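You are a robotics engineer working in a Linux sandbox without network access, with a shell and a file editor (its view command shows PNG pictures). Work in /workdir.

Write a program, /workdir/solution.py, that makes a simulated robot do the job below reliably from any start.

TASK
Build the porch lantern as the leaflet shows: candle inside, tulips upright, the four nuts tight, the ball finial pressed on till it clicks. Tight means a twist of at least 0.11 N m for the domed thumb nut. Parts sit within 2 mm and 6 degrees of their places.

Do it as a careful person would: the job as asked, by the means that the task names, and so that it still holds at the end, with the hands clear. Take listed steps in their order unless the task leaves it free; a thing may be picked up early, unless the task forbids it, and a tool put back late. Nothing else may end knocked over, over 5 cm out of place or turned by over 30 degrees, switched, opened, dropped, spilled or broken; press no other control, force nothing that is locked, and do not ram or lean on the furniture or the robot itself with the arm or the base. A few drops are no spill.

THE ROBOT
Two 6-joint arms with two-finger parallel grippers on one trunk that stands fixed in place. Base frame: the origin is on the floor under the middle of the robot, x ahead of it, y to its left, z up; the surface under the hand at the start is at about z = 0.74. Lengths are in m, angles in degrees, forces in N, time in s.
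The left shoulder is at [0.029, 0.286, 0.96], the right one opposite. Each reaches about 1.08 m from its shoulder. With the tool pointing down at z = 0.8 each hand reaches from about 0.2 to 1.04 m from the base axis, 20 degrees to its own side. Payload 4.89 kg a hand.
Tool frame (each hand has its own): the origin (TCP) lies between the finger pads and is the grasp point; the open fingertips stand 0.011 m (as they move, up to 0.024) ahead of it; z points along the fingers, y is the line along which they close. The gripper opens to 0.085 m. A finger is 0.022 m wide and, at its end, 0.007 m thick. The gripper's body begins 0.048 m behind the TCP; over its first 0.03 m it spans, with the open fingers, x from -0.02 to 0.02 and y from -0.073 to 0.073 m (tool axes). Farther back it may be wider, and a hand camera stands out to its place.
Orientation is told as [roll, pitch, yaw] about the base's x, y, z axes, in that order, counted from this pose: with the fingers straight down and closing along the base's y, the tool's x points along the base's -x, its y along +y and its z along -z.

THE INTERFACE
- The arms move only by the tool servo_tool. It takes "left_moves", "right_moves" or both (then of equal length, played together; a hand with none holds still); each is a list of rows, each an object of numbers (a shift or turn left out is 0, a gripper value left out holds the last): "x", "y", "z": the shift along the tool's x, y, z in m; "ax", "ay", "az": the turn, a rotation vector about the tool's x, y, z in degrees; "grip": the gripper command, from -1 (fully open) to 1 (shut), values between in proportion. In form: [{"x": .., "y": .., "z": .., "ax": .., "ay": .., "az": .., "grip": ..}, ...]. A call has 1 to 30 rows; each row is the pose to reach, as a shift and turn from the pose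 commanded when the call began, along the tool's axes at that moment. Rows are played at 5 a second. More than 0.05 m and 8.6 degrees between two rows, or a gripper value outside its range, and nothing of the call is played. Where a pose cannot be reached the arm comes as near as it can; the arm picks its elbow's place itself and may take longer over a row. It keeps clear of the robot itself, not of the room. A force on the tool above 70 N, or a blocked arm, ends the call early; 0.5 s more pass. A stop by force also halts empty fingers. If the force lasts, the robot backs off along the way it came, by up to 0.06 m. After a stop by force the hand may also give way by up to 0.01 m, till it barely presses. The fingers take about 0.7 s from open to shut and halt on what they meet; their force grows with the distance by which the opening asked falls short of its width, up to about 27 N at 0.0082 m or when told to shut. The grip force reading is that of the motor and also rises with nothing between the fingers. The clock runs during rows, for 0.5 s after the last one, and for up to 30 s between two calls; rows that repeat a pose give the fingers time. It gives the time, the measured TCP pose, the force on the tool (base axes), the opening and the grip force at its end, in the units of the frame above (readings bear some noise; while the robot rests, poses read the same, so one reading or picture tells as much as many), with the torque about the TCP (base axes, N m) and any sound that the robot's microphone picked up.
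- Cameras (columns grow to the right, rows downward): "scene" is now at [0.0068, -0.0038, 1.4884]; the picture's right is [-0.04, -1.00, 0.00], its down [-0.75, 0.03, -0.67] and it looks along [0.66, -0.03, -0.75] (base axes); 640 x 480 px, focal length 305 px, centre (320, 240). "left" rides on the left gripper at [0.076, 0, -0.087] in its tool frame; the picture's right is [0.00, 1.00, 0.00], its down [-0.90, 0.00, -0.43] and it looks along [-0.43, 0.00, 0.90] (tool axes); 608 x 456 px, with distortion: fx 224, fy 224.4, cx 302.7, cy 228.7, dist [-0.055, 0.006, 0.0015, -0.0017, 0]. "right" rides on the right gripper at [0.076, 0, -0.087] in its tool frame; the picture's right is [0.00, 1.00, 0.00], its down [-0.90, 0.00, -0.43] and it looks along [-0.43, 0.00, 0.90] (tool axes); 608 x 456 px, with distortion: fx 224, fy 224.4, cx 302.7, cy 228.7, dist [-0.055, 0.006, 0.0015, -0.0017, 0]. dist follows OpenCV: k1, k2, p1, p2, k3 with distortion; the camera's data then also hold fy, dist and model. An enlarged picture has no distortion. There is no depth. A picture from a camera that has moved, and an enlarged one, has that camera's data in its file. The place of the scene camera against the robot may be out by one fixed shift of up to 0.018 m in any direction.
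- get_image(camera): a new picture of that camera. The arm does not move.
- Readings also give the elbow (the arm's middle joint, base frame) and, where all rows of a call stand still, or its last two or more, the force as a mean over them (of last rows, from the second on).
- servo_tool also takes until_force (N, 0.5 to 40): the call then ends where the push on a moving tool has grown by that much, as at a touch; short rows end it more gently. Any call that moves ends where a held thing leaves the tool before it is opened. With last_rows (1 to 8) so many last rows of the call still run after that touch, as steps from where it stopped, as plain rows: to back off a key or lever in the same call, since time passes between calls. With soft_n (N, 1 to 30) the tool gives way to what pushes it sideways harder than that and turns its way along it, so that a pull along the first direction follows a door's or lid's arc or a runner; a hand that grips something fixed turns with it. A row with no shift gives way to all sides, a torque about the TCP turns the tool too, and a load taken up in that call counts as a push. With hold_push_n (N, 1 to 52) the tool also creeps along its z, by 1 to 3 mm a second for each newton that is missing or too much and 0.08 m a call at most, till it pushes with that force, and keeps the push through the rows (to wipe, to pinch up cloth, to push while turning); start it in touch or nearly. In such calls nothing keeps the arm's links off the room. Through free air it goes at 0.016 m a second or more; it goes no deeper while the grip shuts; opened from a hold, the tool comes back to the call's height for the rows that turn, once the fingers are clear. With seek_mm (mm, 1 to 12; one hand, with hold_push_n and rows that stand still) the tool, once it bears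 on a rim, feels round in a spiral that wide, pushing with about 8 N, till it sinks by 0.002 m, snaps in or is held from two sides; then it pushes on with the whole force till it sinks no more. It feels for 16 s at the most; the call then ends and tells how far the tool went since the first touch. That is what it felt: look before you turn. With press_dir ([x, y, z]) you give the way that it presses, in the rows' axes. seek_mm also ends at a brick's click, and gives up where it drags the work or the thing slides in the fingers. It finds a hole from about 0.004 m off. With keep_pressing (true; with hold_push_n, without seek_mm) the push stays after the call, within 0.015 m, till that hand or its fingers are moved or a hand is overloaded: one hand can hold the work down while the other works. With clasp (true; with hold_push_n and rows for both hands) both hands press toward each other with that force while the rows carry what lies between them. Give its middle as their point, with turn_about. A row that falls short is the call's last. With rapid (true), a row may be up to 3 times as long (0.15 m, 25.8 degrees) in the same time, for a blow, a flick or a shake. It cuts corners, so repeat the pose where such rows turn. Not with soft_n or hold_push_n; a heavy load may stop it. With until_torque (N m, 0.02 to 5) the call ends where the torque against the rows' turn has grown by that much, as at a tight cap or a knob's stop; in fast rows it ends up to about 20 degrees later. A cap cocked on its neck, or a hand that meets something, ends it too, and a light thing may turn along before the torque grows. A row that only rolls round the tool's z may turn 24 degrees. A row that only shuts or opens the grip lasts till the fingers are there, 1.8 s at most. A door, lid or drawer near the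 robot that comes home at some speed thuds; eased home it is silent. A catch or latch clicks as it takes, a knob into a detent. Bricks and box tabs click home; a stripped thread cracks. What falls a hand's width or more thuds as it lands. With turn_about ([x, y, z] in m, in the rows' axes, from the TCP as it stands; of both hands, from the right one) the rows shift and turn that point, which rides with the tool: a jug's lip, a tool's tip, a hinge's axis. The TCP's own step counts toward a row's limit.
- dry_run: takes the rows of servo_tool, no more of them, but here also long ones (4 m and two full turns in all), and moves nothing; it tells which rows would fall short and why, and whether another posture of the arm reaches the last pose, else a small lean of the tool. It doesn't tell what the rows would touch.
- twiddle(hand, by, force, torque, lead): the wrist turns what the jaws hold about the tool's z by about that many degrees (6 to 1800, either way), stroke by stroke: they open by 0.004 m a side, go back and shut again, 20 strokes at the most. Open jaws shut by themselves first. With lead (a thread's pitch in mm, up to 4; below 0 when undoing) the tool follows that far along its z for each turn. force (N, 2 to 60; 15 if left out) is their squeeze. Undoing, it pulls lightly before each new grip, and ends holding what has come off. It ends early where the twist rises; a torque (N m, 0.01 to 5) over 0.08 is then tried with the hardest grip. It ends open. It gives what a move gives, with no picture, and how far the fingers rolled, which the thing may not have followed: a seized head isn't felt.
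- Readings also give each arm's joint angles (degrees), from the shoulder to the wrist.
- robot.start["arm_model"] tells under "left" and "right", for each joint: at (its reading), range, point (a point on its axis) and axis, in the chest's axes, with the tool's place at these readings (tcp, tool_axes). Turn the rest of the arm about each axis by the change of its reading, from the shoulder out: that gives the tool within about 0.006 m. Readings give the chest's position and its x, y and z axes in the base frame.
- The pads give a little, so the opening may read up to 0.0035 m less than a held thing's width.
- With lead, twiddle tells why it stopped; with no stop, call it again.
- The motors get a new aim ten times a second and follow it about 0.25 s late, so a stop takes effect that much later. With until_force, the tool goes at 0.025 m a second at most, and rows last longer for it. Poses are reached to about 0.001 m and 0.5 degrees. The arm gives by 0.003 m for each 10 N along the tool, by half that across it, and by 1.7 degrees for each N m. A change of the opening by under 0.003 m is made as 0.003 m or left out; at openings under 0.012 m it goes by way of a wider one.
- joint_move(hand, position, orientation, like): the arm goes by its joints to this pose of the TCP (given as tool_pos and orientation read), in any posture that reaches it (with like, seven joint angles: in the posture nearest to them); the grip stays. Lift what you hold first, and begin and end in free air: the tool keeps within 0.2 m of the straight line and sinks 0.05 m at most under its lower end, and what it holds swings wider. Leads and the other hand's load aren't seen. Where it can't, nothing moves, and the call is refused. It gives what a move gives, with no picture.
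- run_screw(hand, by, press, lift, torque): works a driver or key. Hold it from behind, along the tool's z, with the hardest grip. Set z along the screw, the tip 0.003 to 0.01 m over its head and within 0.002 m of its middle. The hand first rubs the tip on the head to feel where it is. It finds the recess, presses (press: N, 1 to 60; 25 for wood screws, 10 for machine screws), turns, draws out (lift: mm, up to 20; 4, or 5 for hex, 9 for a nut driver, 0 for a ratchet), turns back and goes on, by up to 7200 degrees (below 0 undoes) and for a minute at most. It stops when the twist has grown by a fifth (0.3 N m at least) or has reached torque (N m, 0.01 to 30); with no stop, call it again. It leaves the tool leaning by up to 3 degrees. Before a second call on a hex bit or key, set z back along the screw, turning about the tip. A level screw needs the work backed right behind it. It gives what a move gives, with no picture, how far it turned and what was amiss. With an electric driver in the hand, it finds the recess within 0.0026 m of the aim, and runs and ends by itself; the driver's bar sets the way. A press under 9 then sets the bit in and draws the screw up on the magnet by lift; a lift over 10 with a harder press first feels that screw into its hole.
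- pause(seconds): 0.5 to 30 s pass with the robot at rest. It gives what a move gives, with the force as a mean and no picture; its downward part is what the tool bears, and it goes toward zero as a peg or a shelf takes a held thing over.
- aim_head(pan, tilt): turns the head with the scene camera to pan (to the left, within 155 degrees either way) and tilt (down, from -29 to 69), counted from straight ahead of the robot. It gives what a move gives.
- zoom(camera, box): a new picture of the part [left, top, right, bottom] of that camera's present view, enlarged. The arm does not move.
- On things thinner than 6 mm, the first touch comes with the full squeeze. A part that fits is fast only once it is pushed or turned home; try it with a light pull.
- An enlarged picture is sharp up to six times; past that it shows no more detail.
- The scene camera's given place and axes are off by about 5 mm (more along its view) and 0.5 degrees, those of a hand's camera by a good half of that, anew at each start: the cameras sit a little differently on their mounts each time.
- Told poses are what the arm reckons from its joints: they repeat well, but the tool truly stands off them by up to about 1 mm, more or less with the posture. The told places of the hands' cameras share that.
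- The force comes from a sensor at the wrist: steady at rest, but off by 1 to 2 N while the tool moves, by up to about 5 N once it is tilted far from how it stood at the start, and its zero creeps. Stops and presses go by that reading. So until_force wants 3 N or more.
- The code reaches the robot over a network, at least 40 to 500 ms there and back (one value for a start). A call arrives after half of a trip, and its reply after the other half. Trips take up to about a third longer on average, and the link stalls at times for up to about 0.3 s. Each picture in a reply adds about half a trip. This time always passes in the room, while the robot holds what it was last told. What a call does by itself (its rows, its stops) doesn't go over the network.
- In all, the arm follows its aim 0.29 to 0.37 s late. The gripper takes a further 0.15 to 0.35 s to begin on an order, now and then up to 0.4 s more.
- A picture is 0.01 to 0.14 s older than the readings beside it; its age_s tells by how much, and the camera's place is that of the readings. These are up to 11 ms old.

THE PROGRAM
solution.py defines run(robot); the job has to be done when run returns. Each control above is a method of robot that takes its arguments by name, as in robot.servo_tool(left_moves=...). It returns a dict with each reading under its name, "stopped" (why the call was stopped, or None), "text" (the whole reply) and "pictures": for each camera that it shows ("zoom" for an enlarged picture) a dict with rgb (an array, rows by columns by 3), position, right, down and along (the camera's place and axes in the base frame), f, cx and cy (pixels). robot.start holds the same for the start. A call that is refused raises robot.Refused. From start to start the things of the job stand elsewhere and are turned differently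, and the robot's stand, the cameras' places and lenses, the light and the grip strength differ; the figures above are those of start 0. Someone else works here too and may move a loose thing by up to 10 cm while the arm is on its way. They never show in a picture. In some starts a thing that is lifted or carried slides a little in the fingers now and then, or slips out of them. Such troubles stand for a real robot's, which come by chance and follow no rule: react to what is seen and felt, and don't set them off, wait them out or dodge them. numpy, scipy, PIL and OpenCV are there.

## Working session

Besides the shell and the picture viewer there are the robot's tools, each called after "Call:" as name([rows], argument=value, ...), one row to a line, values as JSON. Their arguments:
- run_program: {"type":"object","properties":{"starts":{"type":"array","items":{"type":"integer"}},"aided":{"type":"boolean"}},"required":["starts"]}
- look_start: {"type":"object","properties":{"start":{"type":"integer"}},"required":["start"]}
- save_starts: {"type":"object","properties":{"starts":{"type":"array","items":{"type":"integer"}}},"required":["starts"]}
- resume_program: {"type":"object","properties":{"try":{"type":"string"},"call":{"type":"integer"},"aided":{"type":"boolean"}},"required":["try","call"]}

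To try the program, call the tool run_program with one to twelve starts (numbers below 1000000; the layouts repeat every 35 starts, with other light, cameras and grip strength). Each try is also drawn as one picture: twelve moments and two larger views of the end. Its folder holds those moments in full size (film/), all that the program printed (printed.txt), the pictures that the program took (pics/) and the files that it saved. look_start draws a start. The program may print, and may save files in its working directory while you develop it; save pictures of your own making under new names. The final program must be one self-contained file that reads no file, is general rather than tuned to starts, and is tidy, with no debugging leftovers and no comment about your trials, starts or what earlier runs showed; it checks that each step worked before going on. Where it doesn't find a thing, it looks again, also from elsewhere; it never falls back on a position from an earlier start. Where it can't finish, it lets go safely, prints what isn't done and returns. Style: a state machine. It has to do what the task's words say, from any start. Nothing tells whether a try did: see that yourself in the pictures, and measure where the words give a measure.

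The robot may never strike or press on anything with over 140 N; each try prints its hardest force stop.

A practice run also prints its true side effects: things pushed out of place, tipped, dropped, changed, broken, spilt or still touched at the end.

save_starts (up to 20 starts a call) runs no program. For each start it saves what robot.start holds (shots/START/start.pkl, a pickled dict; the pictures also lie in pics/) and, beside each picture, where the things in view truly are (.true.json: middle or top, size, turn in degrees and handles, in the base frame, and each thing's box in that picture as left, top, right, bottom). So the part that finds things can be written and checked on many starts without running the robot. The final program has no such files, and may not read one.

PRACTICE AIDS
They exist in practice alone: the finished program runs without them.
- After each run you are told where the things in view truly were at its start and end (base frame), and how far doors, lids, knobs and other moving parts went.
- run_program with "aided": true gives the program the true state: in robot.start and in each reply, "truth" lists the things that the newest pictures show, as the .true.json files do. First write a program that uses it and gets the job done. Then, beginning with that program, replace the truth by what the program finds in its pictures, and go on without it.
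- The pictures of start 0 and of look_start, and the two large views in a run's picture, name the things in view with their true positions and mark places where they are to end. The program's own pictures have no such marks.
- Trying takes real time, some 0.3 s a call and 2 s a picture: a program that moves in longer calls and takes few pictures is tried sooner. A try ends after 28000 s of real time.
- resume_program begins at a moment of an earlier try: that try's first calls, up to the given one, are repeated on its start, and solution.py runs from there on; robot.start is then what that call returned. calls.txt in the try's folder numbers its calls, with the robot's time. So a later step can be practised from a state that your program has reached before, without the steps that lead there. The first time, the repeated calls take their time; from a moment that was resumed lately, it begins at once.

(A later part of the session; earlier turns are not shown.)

```bash
cd /workdir; cat src/e_bench*
```

```text
# ---------------------------------------------------------------- what stands where

TABLE_GUESS = 741.0
KIT = {FRAME: 1, PANEL: 4, POST: 4, ROOF: 1, CANDLE: 1, HOLDER: 1, FINIAL: 1, NUT: 4}
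SMALL = (NUT, FINIAL)
STANDS = {POST: POST_PEG, PANEL: PANEL_RACK, FRAME: FRAME_RESTS}
LYING = {FINIAL: 83.5, ROOF: 131.0}     # the tilt of a part that lies on its side, where that isn't 90
SURE, PLAUSIBLE = 0.6, 0.42     # merits of a fit

# Seen from the mat: the table, the walls on the left and behind, the cabinet on the left wall, and two heaps of cloth.
TABLE_FRONT = -200.0
ROOM = [box((TABLE_FRONT - 30, 600), (-900, 720), (-60, -MAT_THICKNESS)), box((-1200, 600), (715, 900), (-60, 1200)),
        box((570, 700), (-1200, 900), (-60, 1200)), box((-860, -435), (562, 720), (240, 560)),
        box((70, 300), (450, 650), (-60, 35)), box((120, 390), (-680, -460), (-60, 55))]
UNSEEN = box((-220, 220), (-450, 450), (0, ROD_TOP + 10))
BULK = [box((-82, 82), (-82, 82), (0, ROD_TOP + 25))]       # the finished lantern, with room to spare


@dataclass(eq=False)
class Thing:
    shape: Shape
    T: np.ndarray

    @property
    def middle(self):
        return apply(self.T, self.shape.middle)

    @property
    def tilt(self):
        return angle_between(self.T[:3, 2], Z)

    @property
    def head_down(self):
        return self.shape in SMALL and self.tilt > 100

    @property
    def square_tilt(self):
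        """The nearest tilt in which it could rest with nothing to lean on."""
        if self.shape is FINIAL and self.head_down:
            return self.tilt
        return min((0.0, LYING.get(self.shape, 90.0), 180.0), key=lambda tilt: abs(tilt - self.tilt))

    @property
    def heading(self):
        """Which way it is tilted."""
        return math.degrees(math.atan2(self.T[1, 2], self.T[0, 2]))

    @property
    def bottom(self):
        return float(apply(self.T, self.shape.corners)[:, 2].min())

    @property
    def top(self):
        return float(apply(self.T, self.shape.corners)[:, 2].max())


def resting(shape, tilt, heading, spin=0.0, lift=0.0):
    """The part tipped by `tilt` toward `heading`, with its middle over the origin and its bottom at `lift`."""
    axes = turn(Z, heading) @ turn(Y, tilt) @ turn(Z, spin)
    T = pose(-axes @ shape.middle, axes)
    return shifted(T, (lift - Thing(shape, T).bottom) * Z)


def stances(shape, fallen):
    """The ways in which a part may rest: as laid out or, after a fall, also lying or leaning on something."""
    lying = LYING.get(shape, 90.0)
    if shape in SMALL:
        out = [resting(shape, lying, h) for h in range(0, 360, 20)] + [resting(shape, 0, 0)]
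        return out + [resting(shape, tilt, h) for tilt in (120, 150) for h in range(0, 360, 30) if shape is FINIAL]
    period, step = min(shape.spin, 180 if shape is PANEL else 90), 15 if shape is POST else 5
    lifts = (0, 12) if shape is FRAME else (0,)
    out = [resting(shape, 0, h, lift=lift) for h in range(0, max(period, 1), step) for lift in lifts]
    if fallen and shape in (POST, PANEL):
        out += [resting(shape, tilt, h, 90 * (shape is PANEL)) for tilt in (90, 80, 70, 58, 45, 30, 15)
                for h in range(0, 180 if tilt == 90 else 360, 6)]
    elif fallen and shape is FRAME:
        out += [resting(shape, tilt, h, spin) for tilt in (9, 20) for h in range(0, 360, 45)
                for spin in range(0, 90, 6)]
    elif fallen:
        out += [resting(shape, lying, h) for h in range(0, 360, 15)]
        out += [resting(shape, 22, h, spin) for h in range(0, 360, 45) for spin in range(0, max(shape.spin, 1), 15)]
    return out


def grid(xs, ys, step):
    return np.mgrid[xs[0]:xs[1] + 1:step, ys[0]:ys[1] + 1:step, 0:1].reshape(3, -1).T.astype(float)


def end_over_end(shape, T):
    """The pose turned upside down about the part's middle; a post looks the same after it."""
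    R = turn(unit(X + Y), 180)
    return T @ pose(shape.middle - R @ shape.middle, R)


def look_alikes(shape, T):
    """Other poses that a rough search can't tell from this one."""
    if shape is POST:
        return [T @ level(0, 0, 0, a) for a in (90, 180, 270)]
    return [end_over_end(shape, T)] if shape in (NUT, HOLDER) and Thing(shape, T).tilt > 40 else []


def tumbled(shape, T, eye):
    """Poses on the same line of sight that a part may have if it has rolled or leans on something."""
    if shape in SMALL:
        ways = [(0, 0), (180, 0)] + [(tilt, h) for tilt in (30, 150) for h in range(0, 360, 60)]
        ways += [(tilt, h) for tilt in (60, 90, 120) for h in range(0, 360, 36)]
        turned = [turn(Z, h) @ turn(Y, tilt) for tilt, h in ways]
    else:
        turned = [turn(axis, 20) @ T[:3, :3] for axis in circle(1, 0, count=8) if shape not in STANDS]
    centre = shape.balls[0][1] * Z if shape.balls else shape.middle
    sight, bottom = apply(T, centre) - eye, Thing(shape, T).bottom
    poses = [pose(apply(T, centre) - axes @ centre, axes) for axes in turned]
    return [shifted(P, (bottom - Thing(shape, P).bottom) * sight / sight[2]) for P in poses]


def best_of(fits):
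    return max(fits, key=lambda f: f.merit, default=Fit(None))


def step_for(shape):
    """How finely a search has to comb the bench for a part."""
    return 3 if shape in SMALL or shape in (POST, PANEL) else 5


def unspun(shape, T):
    """A round part's pose with its y axis level."""
    if shape.spin or abs(T[2, 2]) > 0.9999:
        return T
    across = unit(np.cross(Z, T[:3, 2]))
    return pose(T[:3, 3], np.column_stack([np.cross(across, T[:3, 2]), across, T[:3, 2]]))


class Bench:
    def __init__(self):
        self.mat = None
        self.leaflet = None
        self.fixtures = []
        self.base = None
        self.fitted = []        # Things with their poses in the base's frame
        self.loose = []
        self.lost = []          # Things that are no longer where they were last seen
        self.surveyed = False

    def on_mat(self, points, margin=0.0):
        return (np.abs(apply(inverse(self.mat), points)[..., :2]) < np.array(MAT_HALF) - margin).all(axis=-1)

    def floor(self, points, margin=0.0):
        return self.mat[2, 3] - MAT_THICKNESS * ~self.on_mat(points, margin)

    def on_floor(self, points):
        return np.c_[points[:, :2], self.floor(points)]

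    def everywhere(self, step, beyond=80):
        x, y = np.array(MAT_HALF) + beyond
        return self.on_floor(apply(self.mat, grid((-x, x), (-y, y), step)))

    def around(self, point, radius, step):
        return self.on_floor(point + grid((-radius, radius), (-radius, radius), step))

    def on_table(self, points):
        return apply(inverse(self.mat), points)[..., 0] > TABLE_FRONT

    def on_ledges(self, places):
        """Those of the places that lie under the base's plate or the loose frame, raised to their tops."""
        ledges = [(self.base, PLATE)] + [(t.T, FRAME_THICKNESS) for t in self.loose if t.shape is FRAME]
        under = lambda T: np.abs(apply(inverse(T), places)[:, :2]).max(axis=1) < 67
        return np.concatenate([places[under(T)] * (1, 1, 0) + (T[2, 3] + height) * Z for T, height in ledges])

    def lantern(self):
        """The base with all that is on it, as one shape."""
        shape = Shape("base", "wood", 90)
        shape.add(BASE, np.eye(4))
        shape.filling = BASE.filling
        for thing in self.fitted:
            shape.add(thing.shape, thing.T)
        return shape

    def lantern_parts(self):
        if self.base is None:
            return []
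        return [(BASE.solids, self.base)] + [(t.shape.solids, self.base @ t.T) for t in self.fitted]

    def surroundings(self, without=None):
        """Everything off the lantern, but for the bench's top."""
        leaflet = [] if self.leaflet is None else [(LEAFLET.solids, self.leaflet)]
        return self.fixtures + leaflet + [(t.shape.solids, t.T) for t in self.loose if t is not without]

    def things(self, without=None):
        return self.surroundings(without) + self.lantern_parts()

    def room(self):
        """The mat, the table, the walls and the robot's plinth; before the survey also wherever the kit may be."""
        return [(MAT.solids + ROOM + ([] if self.surveyed else [UNSEEN]), self.mat), (PLINTH, np.eye(4))]

    def screens(self, without=None):
        return [(solids, T, 0.5) for solids, T in self.things(without)]

    def skyline(self):
        """The height that nothing of the kit reaches over."""
        return max([self.base[2, 3] + ROD_TOP] + [Thing(t.shape, self.base @ t.T).top for t in self.fitted])

    def near_lantern(self):
        """The small parts that lie round the lantern."""
        return [thing for thing in self.loose if thing.shape in SMALL and norm(thing.middle - self.base[:3, 3]) < 220]

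    def foreseen(self):
        """What will stand in the way of the small parts when their turn comes."""
        leaflet = [] if self.leaflet is None else [(LEAFLET.solids, self.leaflet)]
        return self.fixtures + leaflet + [(BULK, self.base)]

    def room_at(self, spots, thing, edges=True):
        """How far spots are from all other things and, if asked, from the mat's and the table's edges."""
        spots, room = self.on_floor(spots), np.full(len(spots), 200.0)
        for solids, T in self.things(thing):
            for solid, height in itertools.product(solids, (5, 40)):
                room = np.minimum(room, solid.distance(apply(inverse(T), spots + height * Z)))
        local = apply(inverse(self.mat), spots)[:, :2]
        brink = np.minimum(np.abs((np.abs(local) - MAT_HALF).max(axis=1)), local[:, 0] - TABLE_FRONT)
        return np.minimum(room, brink) if edges else room

    def free_spots(self, thing, tilt):
        """Spots on the mat with room round them for a part with the given tilt, the handiest first."""
        radius = np.linalg.norm(apply(resting(thing.shape, tilt, 0), thing.shape.corners)[:, :2], axis=1).max()
        spots = self.everywhere(15, -30 - radius / 2)
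        room = self.room_at(spots, thing, False) - radius
        worth = np.where(room > 4, np.minimum(room, 55) - 0.03 * np.linalg.norm(spots - thing.middle, axis=1), -np.inf)
        out = []
        while len(out) < 16 and worth.max() > -np.inf:
            out.append(spots[np.argmax(worth)])
            worth[np.linalg.norm(spots - out[-1], axis=1) < 50] = -np.inf
        return out

    def missing(self, shape):
        return KIT[shape] - sum(t.shape is shape for t in self.loose + self.fitted)

    def is_free(self, shape, T, without=None):
        middle = apply(T, shape.middle)
        twins = [t for t in self.loose if t.shape is shape and t is not without]
        if any(norm(t.middle - middle) < shape.radius / 3 for t in twins):
            return False
        others = [(solids, P) for solids, P in self.things(without) if solids not in STANDS.values()]
        return Bodies([(shape.solids, T)]).clearance(Bodies(others), 0, -3.5) > -3.5

    def may_lean(self, thing, known):
        return self.room_at(thing.middle[None], known)[0] < thing.shape.radius

    def doubt(self, thing, known):
        """What speaks against a pose that was fitted without regard to the bench."""
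        corners = apply(thing.T, thing.shape.corners)
        sunk = np.max(self.floor(corners, 3) - corners[:, 2])
        askew = 0 if self.may_lean(thing, known) else abs(thing.tilt - thing.square_tilt)
        return np.interp(sunk, (2.5, 4.5), (0.1, 0.3)) + np.interp(askew, (3, 30), (0, 0.3))

    def is_resting(self, shape, T, fallen):
        thing = Thing(shape, T)
        height, most = thing.bottom - self.floor(thing.middle), 16 if shape is FRAME else 11
        if fallen and Bodies([(shape.solids, T)]).clearance(Bodies(self.things()), 4) < 4:
            most = 28
        return self.on_table(thing.middle) and -4 - MAT_THICKNESS * (thing.tilt > 5) < height < most

    def rests(self, shape, T):
        """The poses near T in which a part rests squarely or leans off the mat's edge, each with its slack in tilt."""
        thing = Thing(shape, T)
        tilt = thing.square_tilt
        axes = swing(T[:3, 2], turn(Z, thing.heading) @ turn(Y, tilt) @ Z) @ T[:3, :3]
        if shape.spin and 0 < tilt < 180:
            axes = axes @ turn(Z, wrap(signed_angle(axes[:, 1], np.cross(Z, axes[:, 2]), axes[:, 2]), 90))

        def landed(axes, floor):
            P = pose(thing.middle - axes @ shape.middle, axes)
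            return shifted(P, (floor - Thing(shape, P).bottom) * Z)

        top, corners = self.mat[2, 3], apply(landed(axes, 0), shape.corners)
        feet, out = corners[corners[:, 2] < 1.5], []
        slack = 12.0 if shape is FINIAL and thing.head_down else 0.1
        if self.on_mat(thing.middle, -4):
            out.append((landed(axes, top + 12 * (shape is FRAME and thing.bottom > top + 6)), slack))
        if not self.on_mat(feet, 3).any():
            out.append((landed(axes, top - MAT_THICKNESS), slack))
        local = apply(inverse(self.mat), thing.middle)
        side = int(np.argmax(np.abs(local[:2]) - MAT_HALF))
        outward = np.sign(local[side]) * self.mat[:3, side]
        beyond = (feet - self.mat[:3, 3]) @ outward - MAT_HALF[side]
        if beyond.min() < 10 and beyond.max() > max(MAT_THICKNESS, -0.4 * beyond.min()):
            lean = min(math.degrees(math.asin(MAT_THICKNESS / beyond.max())), 30.0)
            P = landed(turn(cross(Z, outward), lean) @ axes, top - MAT_THICKNESS)
            crown = (T - P)[:3, 2] * shape.middle[2] * (1, 1, 0)
            out += [(shifted(P, side * crown), 4.0) for side in ((0, 1, -1) if norm(crown) > 2 else (0,))]
        return out

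    def refine(self, views, shape, T, known=None):
        """The best fit near a rough pose; resting on the bench is likelier than leaning on something else."""
        others = self.screens(known)

        def rested(P, slack, reach):
            foot = shape.corners[np.argmin(apply(P, shape.corners)[:, 2])] if slack > 1 else None
            return fit(views, shape, P, (6, 6, 0.15, slack, slack, 10), reach, others, foot)

        def attempt(guess, reach):
            slack = (6, 6, 4, 3, 3, 6) if shape.radius > 55 else (6, 6, 5, 9, 9, 12)
            free = fit(views, shape, guess, slack, reach, others)
            free.score -= self.doubt(Thing(shape, free.T), known)
            fits = [rested(*rest, reach) for P in (guess, free.T) for rest in self.rests(shape, P)]
            if self.is_free(shape, free.T, known):
                fits = [f for f in fits if self.is_free(shape, f.T, known)]
            return best_of([free] + fits)

        best = attempt(T, 3.0)
        if best.merit > 0.25:
            rival = best_of(attempt(P, 1.0 if shape is POST else 3.0) for P in look_alikes(shape, best.T))
            best = rival if rival.merit > best.merit + (0.08 if known and shape is not POST else 0) else best
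        best.T = unspun(shape, best.T)
        return best

    def examine(self, views, thing):
        """The best fit of a known part in close views, whichever way it may be tilted."""
        shape, others = thing.shape, self.screens(thing)
        best = self.refine(views, shape, thing.T, thing)
        if shape is FINIAL or self.may_lean(Thing(shape, best.T), thing):
            poses = tumbled(shape, best.T, views[-1].eye)
            rough = max((fit(views, shape, P, (6, 6, 4, 20, 20, 20), 4.0, others) for P in poses),
                        key=lambda f: f.evidence, default=Fit(None))
            if rough.evidence > best.evidence + 0.08:
                rival = self.refine(views, shape, rough.T, thing)
                best = rival if rival.evidence > best.evidence + 0.06 else best
        return best

    def sightings(self, views, shape, places, step, wanted, fallen):
        """Fits of a shape that could be real parts and aren't known yet, the best first."""
        screens, places = self.screens(), places[self.on_table(places)]
        if fallen:
            places = np.concatenate([places, self.on_ledges(places)])
        for solids, T in self.things():
            for solid in solids if solids not in STANDS.values() else ():
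                places = places[solid.distance(apply(inverse(T), places + (24 if fallen else 8) * Z)) > -1]
        rough = scan(views, shape, stances(shape, fallen), places, step, 3 * wanted + 4 + 5 * fallen, screens)
        fits = [fit(views, shape, T, (6, 6, 3, 1, 1, 8), step + 1.0, screens) for T in rough]
        fits = [f for f in sorted(fits, key=lambda f: -f.merit) if f.merit > 0.2 and self.is_free(shape, f.T)]
        good = []
        for first in fits:
            near = [f for f in good if norm(apply(f.T, shape.middle) - apply(first.T, shape.middle)) < 9]
            if len(good) < 2 * wanted + 2 and len(near) < 2 and all(gap(f.T, first.T)[1] > 20 for f in near):
                good.append(self.refine(views, shape, first.T))
        good = [f for f in good if f.merit > PLAUSIBLE and (f.count > 50 or shape in SMALL)]
        return sorted((f for f in good if self.is_resting(shape, f.T, fallen)), key=lambda f: -f.evidence)

    def search(self, views, shape, places, fallen=False, least=PLAUSIBLE):
        """Adds the missing parts of a shape that the views show with at least some merit."""
        wanted = self.missing(shape)
        for best in self.sightings(views, shape, places, step_for(shape), wanted, fallen) if wanted and views else ():
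            if self.missing(shape) and best.merit > least and self.is_free(shape, best.T) \
                    and not self.is_other_kind(views, shape, best):
                self.add(shape, best.T)
                note("found a", shape.name, self.loose[-1].middle.round(1), "tilt", self.loose[-1].tilt, "merit", best.merit)
                keep(views if fallen else [], [(shape, best.T)], self.screens(self.loose[-1]))

    def add(self, shape, T):
        thing = Thing(shape, T)
        self.loose.append(thing)
        if not self.surveyed and shape in STANDS:
            along_mat = pose(T[:3, 3], self.mat[:3, :3])
            self.fixtures.append((STANDS[shape], along_mat if shape is FRAME else T))
        return thing

    def lose(self, thing):
        if thing in self.loose:
            self.loose.remove(thing)
        self.lost.append(thing)

    def verify(self, views):
        """Finds the lantern anew, and gives up the places of loose parts that the views don't bear out."""
        for thing in list(self.loose):
            best = fit(views, thing.shape, thing.T, (3, 3, 0.5, 1, 1, 5), 4.0, self.screens(thing))
            note("verify", thing.shape.name, thing.middle, best.score, best.colour, best.count)
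            if best.count >= 25 and best.merit < PLAUSIBLE:
                log(f"the {thing.shape.name} is gone from its place")
                self.lose(thing)
            elif best.count >= 25 and gap(best.T, thing.T)[0] > 2:
                thing.T = best.T
        if any(view.inside(view.project(apply(self.base, (0, 0, PLATE)))[0], 60) for view in views):
            best = self.fit_lantern(views, 6.0)
            found = best.T if best.score > 0.5 else self.search_base(views, self.around(self.base[:3, 3], 130, 6), 6)
            if found is not None:
                self.place_base(found)

    def fit_lantern(self, views, reach, cover=()):
        screens = [(solids, T, 0.5) for solids, T in self.surroundings()] + list(cover)
        lantern = self.lantern()
        best = fit(views, lantern, self.base, (reach, reach, 0.1, 0.02, 0.02, reach), reach, screens)
        note("lantern", desc(inverse(self.base) @ best.T), best.score, best.colour, best.count)
        keep(views, [(lantern, best.T)], screens)
        return best

    def place_base(self, T, point=np.zeros(3)):
        """Takes over a fit of the lantern, made level without shifting the given point of it sideways."""
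        base = level(0, 0, self.mat[2, 3], yaw_of(self.base) + wrap(yaw_of(T) - yaw_of(self.base), 90))
        point = apply(base, point)
        self.base = shifted(base, (T[:3, 3] + swing(Z, T[:3, 2]) @ (point - base[:3, 3]) - point) * (1, 1, 0))

    def is_other_kind(self, views, shape, best):
        """Nuts and the finial are alike from afar."""
        other = {NUT: FINIAL, FINIAL: NUT}.get(shape)
        if other is None or not self.missing(other):
            return False
        rivals = self.sightings(views, other, self.around(apply(best.T, shape.middle), 10, 2), 2, 1, False)
        return best_of(rivals).merit > best.merit + 0.03

    def search_base(self, views, places, step):
        shape = self.lantern()
        rough = scan(views, shape, stances(shape, False), places, step, 6)
        best = best_of(fit(views, shape, T, (8, 8, 6, 0.1, 0.1, 5), step + 2.0) for T in rough)
        return best.T if best.merit > PLAUSIBLE else None

    def find_leaflet(self, views):
        turned = [level(70, 0, 0, yaw_of(self.mat) + yaw) for yaw in range(-24, 25, 4)]
        places = apply(self.mat, grid((80, 320), (-250, 250), 12) - MAT_THICKNESS * Z)
        best = best_of(fit(views, LEAFLET, T, (30, 30, 8, 0.5, 0.5, 8), 20)
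                       for T in scan(views, LEAFLET, turned, places, 12, 8))
        note("leaflet", desc(inverse(self.mat) @ best.T) if best.score else None, best.score, best.colour)
        keep(views, [(LEAFLET, best.T)])
        self.leaflet = best.T if best.score > 0.25 else self.leaflet

    def refine_mat(self, views):
        """Corrects the head camera's rough idea of the mat, and of the leaflet with it."""
        turned = [level(0, 0, 0, yaw_of(self.mat) + yaw) for yaw in range(-4, 5, 2)]
        rough = scan(views, MAT, turned, self.mat[:3, 3] + grid((-70, 70), (-70, 70), 7), 7, 3)
        best = best_of(fit(views, MAT, T, (20, 20, 0.1, 0.01, 0.01, 3), 10) for T in rough + [self.mat])
        if best.merit < 0.25:
            raise Trouble("the mat's edges are not in sight")
        if self.leaflet is not None:
            self.leaflet = best.T @ inverse(self.mat) @ self.leaflet
        self.mat = best.T

    def refine_leaflet(self, views):
        """Sets the leaflet down on the table where the hands' cameras see its foot."""
        turned = [level(0, 0, 0, yaw_of(self.leaflet) + yaw) for yaw in range(-6, 7, 2)]
        places = grid((-50, 50), (-50, 50), 5) + (*self.leaflet[:2, 3], self.mat[2, 3] - MAT_THICKNESS)
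        best = best_of(fit(views, LEAFLET, T, (10, 10, 0.1, 0.01, 0.01, 3), 8)
                       for T in scan(views, LEAFLET, turned, places, 5, 6))
        note("leaflet", desc(inverse(self.leaflet) @ best.T) if best.score else None, best.merit, best.count)
        if best.merit > 0.5 and best.count > 40:
            self.leaflet = best.T
```

```bash
cd /workdir; cat src/f_station.py; cat dev/y8.py; cat dev/off.py
```

```text
# ---------------------------------------------------------------- looking round

def around(thing, margin):
    """Points that frame a part with a margin."""
    corners = apply(thing.T, thing.shape.corners)
    return corners + margin * unit(corners - thing.middle)


class Station:
    """Both arms at the bench: they keep out of each other's way and keep track of what is there."""

    def __init__(self, robot):
        self.readings = dict(robot.start)
        self.arms = [Arm(robot, self.readings, side) for side in ("left", "right")]
        self.bench = Bench()
        self.first_picture = robot.start["pictures"]["scene"]

    def other(self, arm):
        return self.arms[1 - self.arms.index(arm)]

    def obstacles(self, arm, without=None):
        return Bodies(self.bench.things(without) + self.bench.room() + self.other(arm).parts(self.other(arm).T))

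    def travel(self, arm, goal):
        if not arm.travel(goal, self.obstacles(arm)):
            raise Trouble(f"no clear way for the {arm.side} arm")

    def try_travel(self, arm, goal):
        """Goes to a pose if there is room at it and a clear way to it."""
        obstacles = self.obstacles(arm)
        return not arm.shuns(goal) and arm.fits([goal], obstacles, 14.0) and arm.travel(goal, obstacles)

    def unbar(self):
        for arm in self.arms:
            arm.barred.clear()

    def park(self, arm):
        """Puts a hand high at its own end of the mat."""
        if arm.home is None:
            room, (_, middle, top) = Bodies(self.bench.room()), self.bench.mat[:3, 3]
            places = itertools.product((450, 400, 350, 300), (480, 560, 640), (330, 380))
            poses = (pose((x, middle + arm.sign * aside, top + height), upright(0)) for aside, x, height in places)
            arm.home = next((T for T in poses if arm.fits([T], room, 40.0)), arm.T)
        if gap(arm.T, arm.home)[0] > 10:
            self.travel(arm, arm.home)

    def employ(self, arm):
        self.park(self.other(arm))
        return arm

    def nearer_first(self, point):
        return sorted(self.arms, key=lambda arm: -arm.sign * point[1])

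    def find_mat(self):
        """Roughly finds the mat with the head's camera, and then the leaflet."""
        picture, bench, head = self.first_picture, self.bench, self.arms[0]
        for pan, tilt in ((0, 50), (-15, 45), (15, 45), (0, 35), (0, 62), (0, 48)):
            view = View(picture)
            rough = scan([view], MAT, [level(0, 0, 0, yaw) for yaw in range(-15, 16, 3)],
                         grid((250, 900), (-300, 300), 12) + (TABLE_GUESS + MAT_THICKNESS) * Z, 12, 3)
            best = best_of(fit([view], MAT, T, (30, 30, 0.1, 0.01, 0.01, 5), 20) for T in rough)
            if best.merit > 0.25:
                bench.mat = best.T
                return self.find_leaflet(view, lens_of(picture))
            head.call("aim_head", pan=pan, tilt=tilt)
            picture = head.call("get_image", camera="scene")["pictures"]["scene"]
        raise Trouble("the mat is not in sight")

    def find_leaflet(self, view, lens):
        """Looks for it behind the mat: in the head's view, and again more closely with the arms out of the way."""
        bench, cast = self.bench, view.balance(self.bench.everywhere(10, -30))
        bench.find_leaflet([view])
        for arm in self.arms:
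            self.park(arm)
        area = apply(bench.mat, [(x, y, z) for x, z in ((140, 0), (400, 290)) for y in (-380, 380)])
        bench.find_leaflet([View(zoom_on(self.arms[0], "scene", lens, view.T, area), cast=cast)])

    def overhead(self, arm, spot, half=(205, 150), height=290.0, yaws=(0, 40, -40, 90, -90)):
        """A picture of a patch of the bench from above; None if the hand can't get there."""
        for lean, yaw in itertools.product((0, 15, 30, -20), yaws):
            axes = arm.leaning(spot, upright(yaw_of(self.bench.mat) + yaw), lean)
            if self.try_travel(arm, pose(spot - axes @ (0.15 * height, 0, height), axes)):
                return arm.look(spot + rectangle(*half, 0) @ self.bench.mat[:3, :3].T)
        return None

    def find_base(self, arm):
        bench = self.bench
        for offset in ((0, 0), (-40, 90), (-40, -90), (-40, 220), (-40, -220)):
            view = self.overhead(arm, apply(bench.mat, (*offset, 0)), (230, 200), 330.0)
            if view:
                arm.cast = view.balance(bench.everywhere(10, -30))
                note("cast", arm.side, 100 * arm.cast)
                places = bench.around(apply(bench.mat, (*offset, 0)), 200, 6)
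                found = bench.search_base([view], places, 6)
                if found is not None:
                    bench.base = found
                    return view
        raise Trouble("the base is not in sight")

    def calibrate_camera(self, arm):
        """Measures how the camera sits on the hand, by looking at the base from all round."""
        bench = self.bench
        views = [self.find_base(self.employ(arm))]
        plate = apply(bench.base, (0, 0, 50))
        for yaw, tilt in ((0, 0), (-70, 25), (-140, 0), (-70, -20), (0, 25), (70, -20), (140, 0), (70, 25)):
            for share, lean, distance in itertools.product((1, 0), (0, 15, 30), (205, 250)):
                axes = arm.leaning(plate, upright(arm.sign * yaw) @ turn(Y, tilt * share), lean)
                if self.try_travel(arm, pose(plate - distance * axes[:, 2], axes)):
                    views.append(arm.look(apply(bench.base, BASE.corners * (1.25, 1.25, 1.05))))
                    break
        correction, base = calibrate(views, BASE, bench.base, arm.correction)
        if correction is None:
            raise Trouble(f"the {arm.side} camera could not be calibrated")
        arm.correction, arm.calibrated = correction, True
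        note("calibrated", arm.side, desc(correction), desc(base))
        bench.base = level(*base[:3, 3], yaw_of(base))
        bench.mat[2, 3] = bench.base[2, 3]

    def survey(self):
        """Finds the whole kit."""
        bench, views = self.bench, []
        for arm in self.arms:
            if not arm.calibrated:
                self.calibrate_camera(arm)
            for x, y in ((35, 95), (-25, 280)):
                views.append(self.overhead(self.employ(arm), apply(bench.mat, (x, arm.sign * y, 0)), (235, 150)))
        views = [view for view in views if view]
        bench.refine_mat(views)
        if bench.leaflet is not None:
            bench.refine_leaflet(views)
        for shape in KIT:
            places = bench.everywhere(step_for(shape), -15 if shape in (FRAME, PANEL, POST) else 80)
            bench.search(views, shape, places)
        bench.surveyed = True

    def peer(self, arm, thing, unlike):
        """A close picture of a part, as free of cover as can be and from another side than `unlike`; or none."""
        points, screens, options = apply(thing.T, thing.shape.filling), self.bench.screens(thing), []
        for yaw, lean in itertools.product(range(-150, 151, 30), (0, 20, -20)):
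            axes = arm.leaning(thing.middle, upright(yaw_of(self.bench.mat) + yaw), lean)
            distance = (self.bench.skyline() + 45 - thing.middle[2]) / -axes[2, 2]
            goal = pose(thing.middle - axes @ (-5, 0, distance), axes)
            eye = apply(goal @ arm.mount, np.zeros(3))
            worth = -6 * hidden_from(eye, points, screens).mean() + min(abs(wrap(yaw - unlike)), 80) / 80
            options.append((worth - abs(lean) / 30 - abs(wrap(yaw - unlike)) / 400 - abs(yaw) / 400, goal))
        for _, goal in sorted(options, key=lambda option: -option[0]):
            if self.try_travel(arm, goal):
                return [arm.look(around(thing, 25))]
        return []

    def overviews(self, spot, half, yaws):
        """Pictures of a patch of the bench with the hand turned different ways, by whichever arm gets there."""
        for arm in self.nearer_first(spot):
            spread = [np.array(self.bench.mat[:3, :3] @ turn(Z, yaw) @ X) * 40 for yaw in yaws]
            views = [self.overhead(self.employ(arm), spot + aside, (half, half), yaws=(yaw, yaw + 40, yaw - 40))
                     for yaw, aside in zip(yaws, spread)]
            if any(views):
                return [view for view in views if view]
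        return []

    def measure(self, views, thing):
        """Finds a loose part's exact pose, and returns the views that count: only the last if it has moved since."""
        best = self.bench.examine(views[-1:], thing)
        if len(views) > 1 and best.merit > PLAUSIBLE:
            both = self.bench.examine(views, thing)
            best, views = (both, views) if both.merit > best.merit - 0.15 else (best, views[-1:])
        note("measure", thing.shape.name, desc(best.T), best.score, best.colour, best.count)
        keep(views[-1:], [(thing.shape, best.T)], self.bench.screens(thing))
        if best.merit < PLAUSIBLE:
            self.bench.lose(thing)
            raise Trouble(f"the {thing.shape.name} is not where it was")
        thing.T = best.T
        return views

    def measure_held(self, arm, view=None):
        """Finds how the part sits between the fingers: about as it was taken, unless it has slid down in them."""
        shape, screens = arm.held.shape, self.bench.screens()
        view = view or arm.look(around(Thing(shape, arm.T @ arm.held.T), 14))
        expected, pivot, axes = view.tool @ arm.taken, inverse(arm.taken)[:3, 3], view.tool[:3, :3]
        tight, wide = (0.5, 0.6, 0.4, 0.4, min(0.8, 35 / shape.radius), 0.6), (1.2, 0.6, 3, 0.6, 4, 0.6)
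        firm = fit([view], shape, expected, tight, 2.0, screens, pivot, axes)
        slid = best_of(fit([view], shape, shifted(expected, -drop * Z), wide, 3.0, screens, pivot, axes)
                       for drop in range(-2, min(36, round(2 * shape.radius)), 4))
        best = slid if slid.merit > firm.merit + (0.06 if slid.T[2, 3] < firm.T[2, 3] else 0.2) else firm
        note("held", "SLID" if best is slid else "", desc(inverse(view.tool) @ best.T @ inverse(arm.taken)), best.score, best.colour, best.count, firm.merit, slid.merit)
        keep([view], [(shape, best.T)], screens)
        if best.merit < 0.3:
            raise Trouble(f"the {shape.name} is not in the hand as it was")
        arm.held.T = inverse(view.tool) @ best.T
        if best is slid and gap(best.T, expected)[0] > 2.5:
            arm.taken = arm.held.T

    def measure_both(self, arm, mouth):
        """Finds the held part and the lantern from the same standpoint; `mouth` is where they are to meet."""
        bench, held = self.bench, Thing(arm.held.shape, arm.T @ arm.held.T)
        views = [arm.look(np.r_[around(held, 12), apply(bench.base, mouth) + circle(20, 0)]),
                 arm.look(around(Thing(bench.lantern(), bench.base), 10))]
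        self.measure_held(arm, views[0])
        best = bench.fit_lantern(views, 4.0, [(held.shape.solids, arm.T @ arm.held.T, 1.0)])
        if best.score < 0.45:
            raise Trouble("the lantern is not where it was")
        bench.place_base(best.T, mouth)

    def find_lantern(self, arm, slot):
        """Brings the lantern's place up to date, after a part was put in a slot."""
        bench = self.bench
        view = arm.look(around(Thing(bench.lantern(), bench.base), 25))
        best = bench.fit_lantern([view], 5.0, [(slot.shape.solids, bench.base @ slot.T, 2.0)])
        if best.score < 0.45:
            best = Fit(bench.search_base([view], bench.around(bench.base[:3, 3], 60, 4), 4))
        if best.T is None:
            raise Trouble("the lantern is not where it was")
        bench.place_base(best.T, slot.T[:3, 3])
        return view

    def measure_fitted(self, arm, slot):
        """Fits a part that was let go at its place."""
        bench, shape, view = self.bench, slot.shape, self.find_lantern(arm, slot)
        others, seat = [(solids, T, 0.0) for solids, T in bench.lantern_parts()], bench.base @ slot.T
        seated = fit([view], shape, seat, (1, 1, 1, 1, 1, 2), 3.0, others)
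        raised = best_of(fit([view], shape, shifted(seat, lift * Z), (2, 2, 3, 3, 3, 3), 3.0, others)
                         for lift in (4, 8, 12, 16))
        best = raised if raised.merit > seated.merit + 0.1 else seated
        note("fitted", shape.name, desc(inverse(seat) @ best.T), best.score, best.colour, best.count, seated.merit, raised.merit)
        keep([view], [(shape, best.T)], others)
        return best
exec(open("/workdir/dev/off.py").read())
v,items,others=load('/workdir/runs/039_start101/k076.pkl')
G=level(667.27,-188.69,748.51,90.69)
cv2.imwrite('/workdir/tmp/m.png',draw(v,[(PANEL,G)],2,others))
for dx in (0,-1.5,1.5,-2.5,2.5):
  for dy in (0,-2.5,2.5):
    f=fit([v],PANEL,shifted(G,(dx,dy,0)),(6,6,4,3,3,6),3.0,others); g=fit([v],PANEL,shifted(G,(dx,dy,0)),(6,6,.15,.1,.1,10),3.0,others); print(dx,dy,desc(f.T),round(f.merit,2),desc(g.T),round(g.merit,2))
import sys,glob,pickle,os
sys.path.insert(0,'/workdir')
from mont import mont
for _f in sorted(glob.glob('/workdir/src/*.py'))+['/workdir/dev/devlib.py']: exec(compile(open(_f).read(),_f,'exec'))
def draw(view,items,scale=1,others=()):
    im=cv2.resize(view.rgb[:,:,::-1],None,fx=scale,fy=scale,interpolation=cv2.INTER_CUBIC).copy()
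    for sh,T in items:
        l,px,n=outline(view,sh,T,others)
        for p in px:
            q=(p+.5)*scale-.5; cv2.circle(im,(int(round(q[0]*16)),int(round(q[1]*16))),14,(255,0,255),-1,cv2.LINE_AA,4)
    return im
import json
def picture(run,call):
    d=f'/workdir/runs/{run}'
    calls=[int(l.split()[0]) for l in open(d+'/calls.txt') if 'zoom' in l]
    fs=sorted(glob.glob(d+'/pics/*_zoom.json'),key=lambda f:int(os.path.basename(f).split('_')[0])); f=fs[calls.index(call)-len(calls)]
    p=json.load(open(f)); p['rgb']=cv2.imread(f[:-4]+'png')[:,:,::-1]; return p
def ck(run,n): return load(glob.glob(f'/workdir/runs/{run}/ck{n:04d}_*')[0])[0]
def shot(run,call,arm,opening=None):
    v=View(picture(run,call),arm.correction,arm.offset); v.tool=v.told@inverse(arm.mount)
    v.blockers=[(fingers(round(arm.opening if opening is None else opening))+HAND[:1],v.tool,1.5)]; return v
def crop(view,items,point,half=40,scale=4,others=()):
    im=draw(view,items,scale,others); p=((view.project(point)[0]+.5)*scale).astype(int); h=half*scale
    return np.pad(im,((h,h),(h,h),(0,0)))[max(p[1],0):max(p[1],0)+2*h,max(p[0],0):max(p[0],0)+2*h]
```

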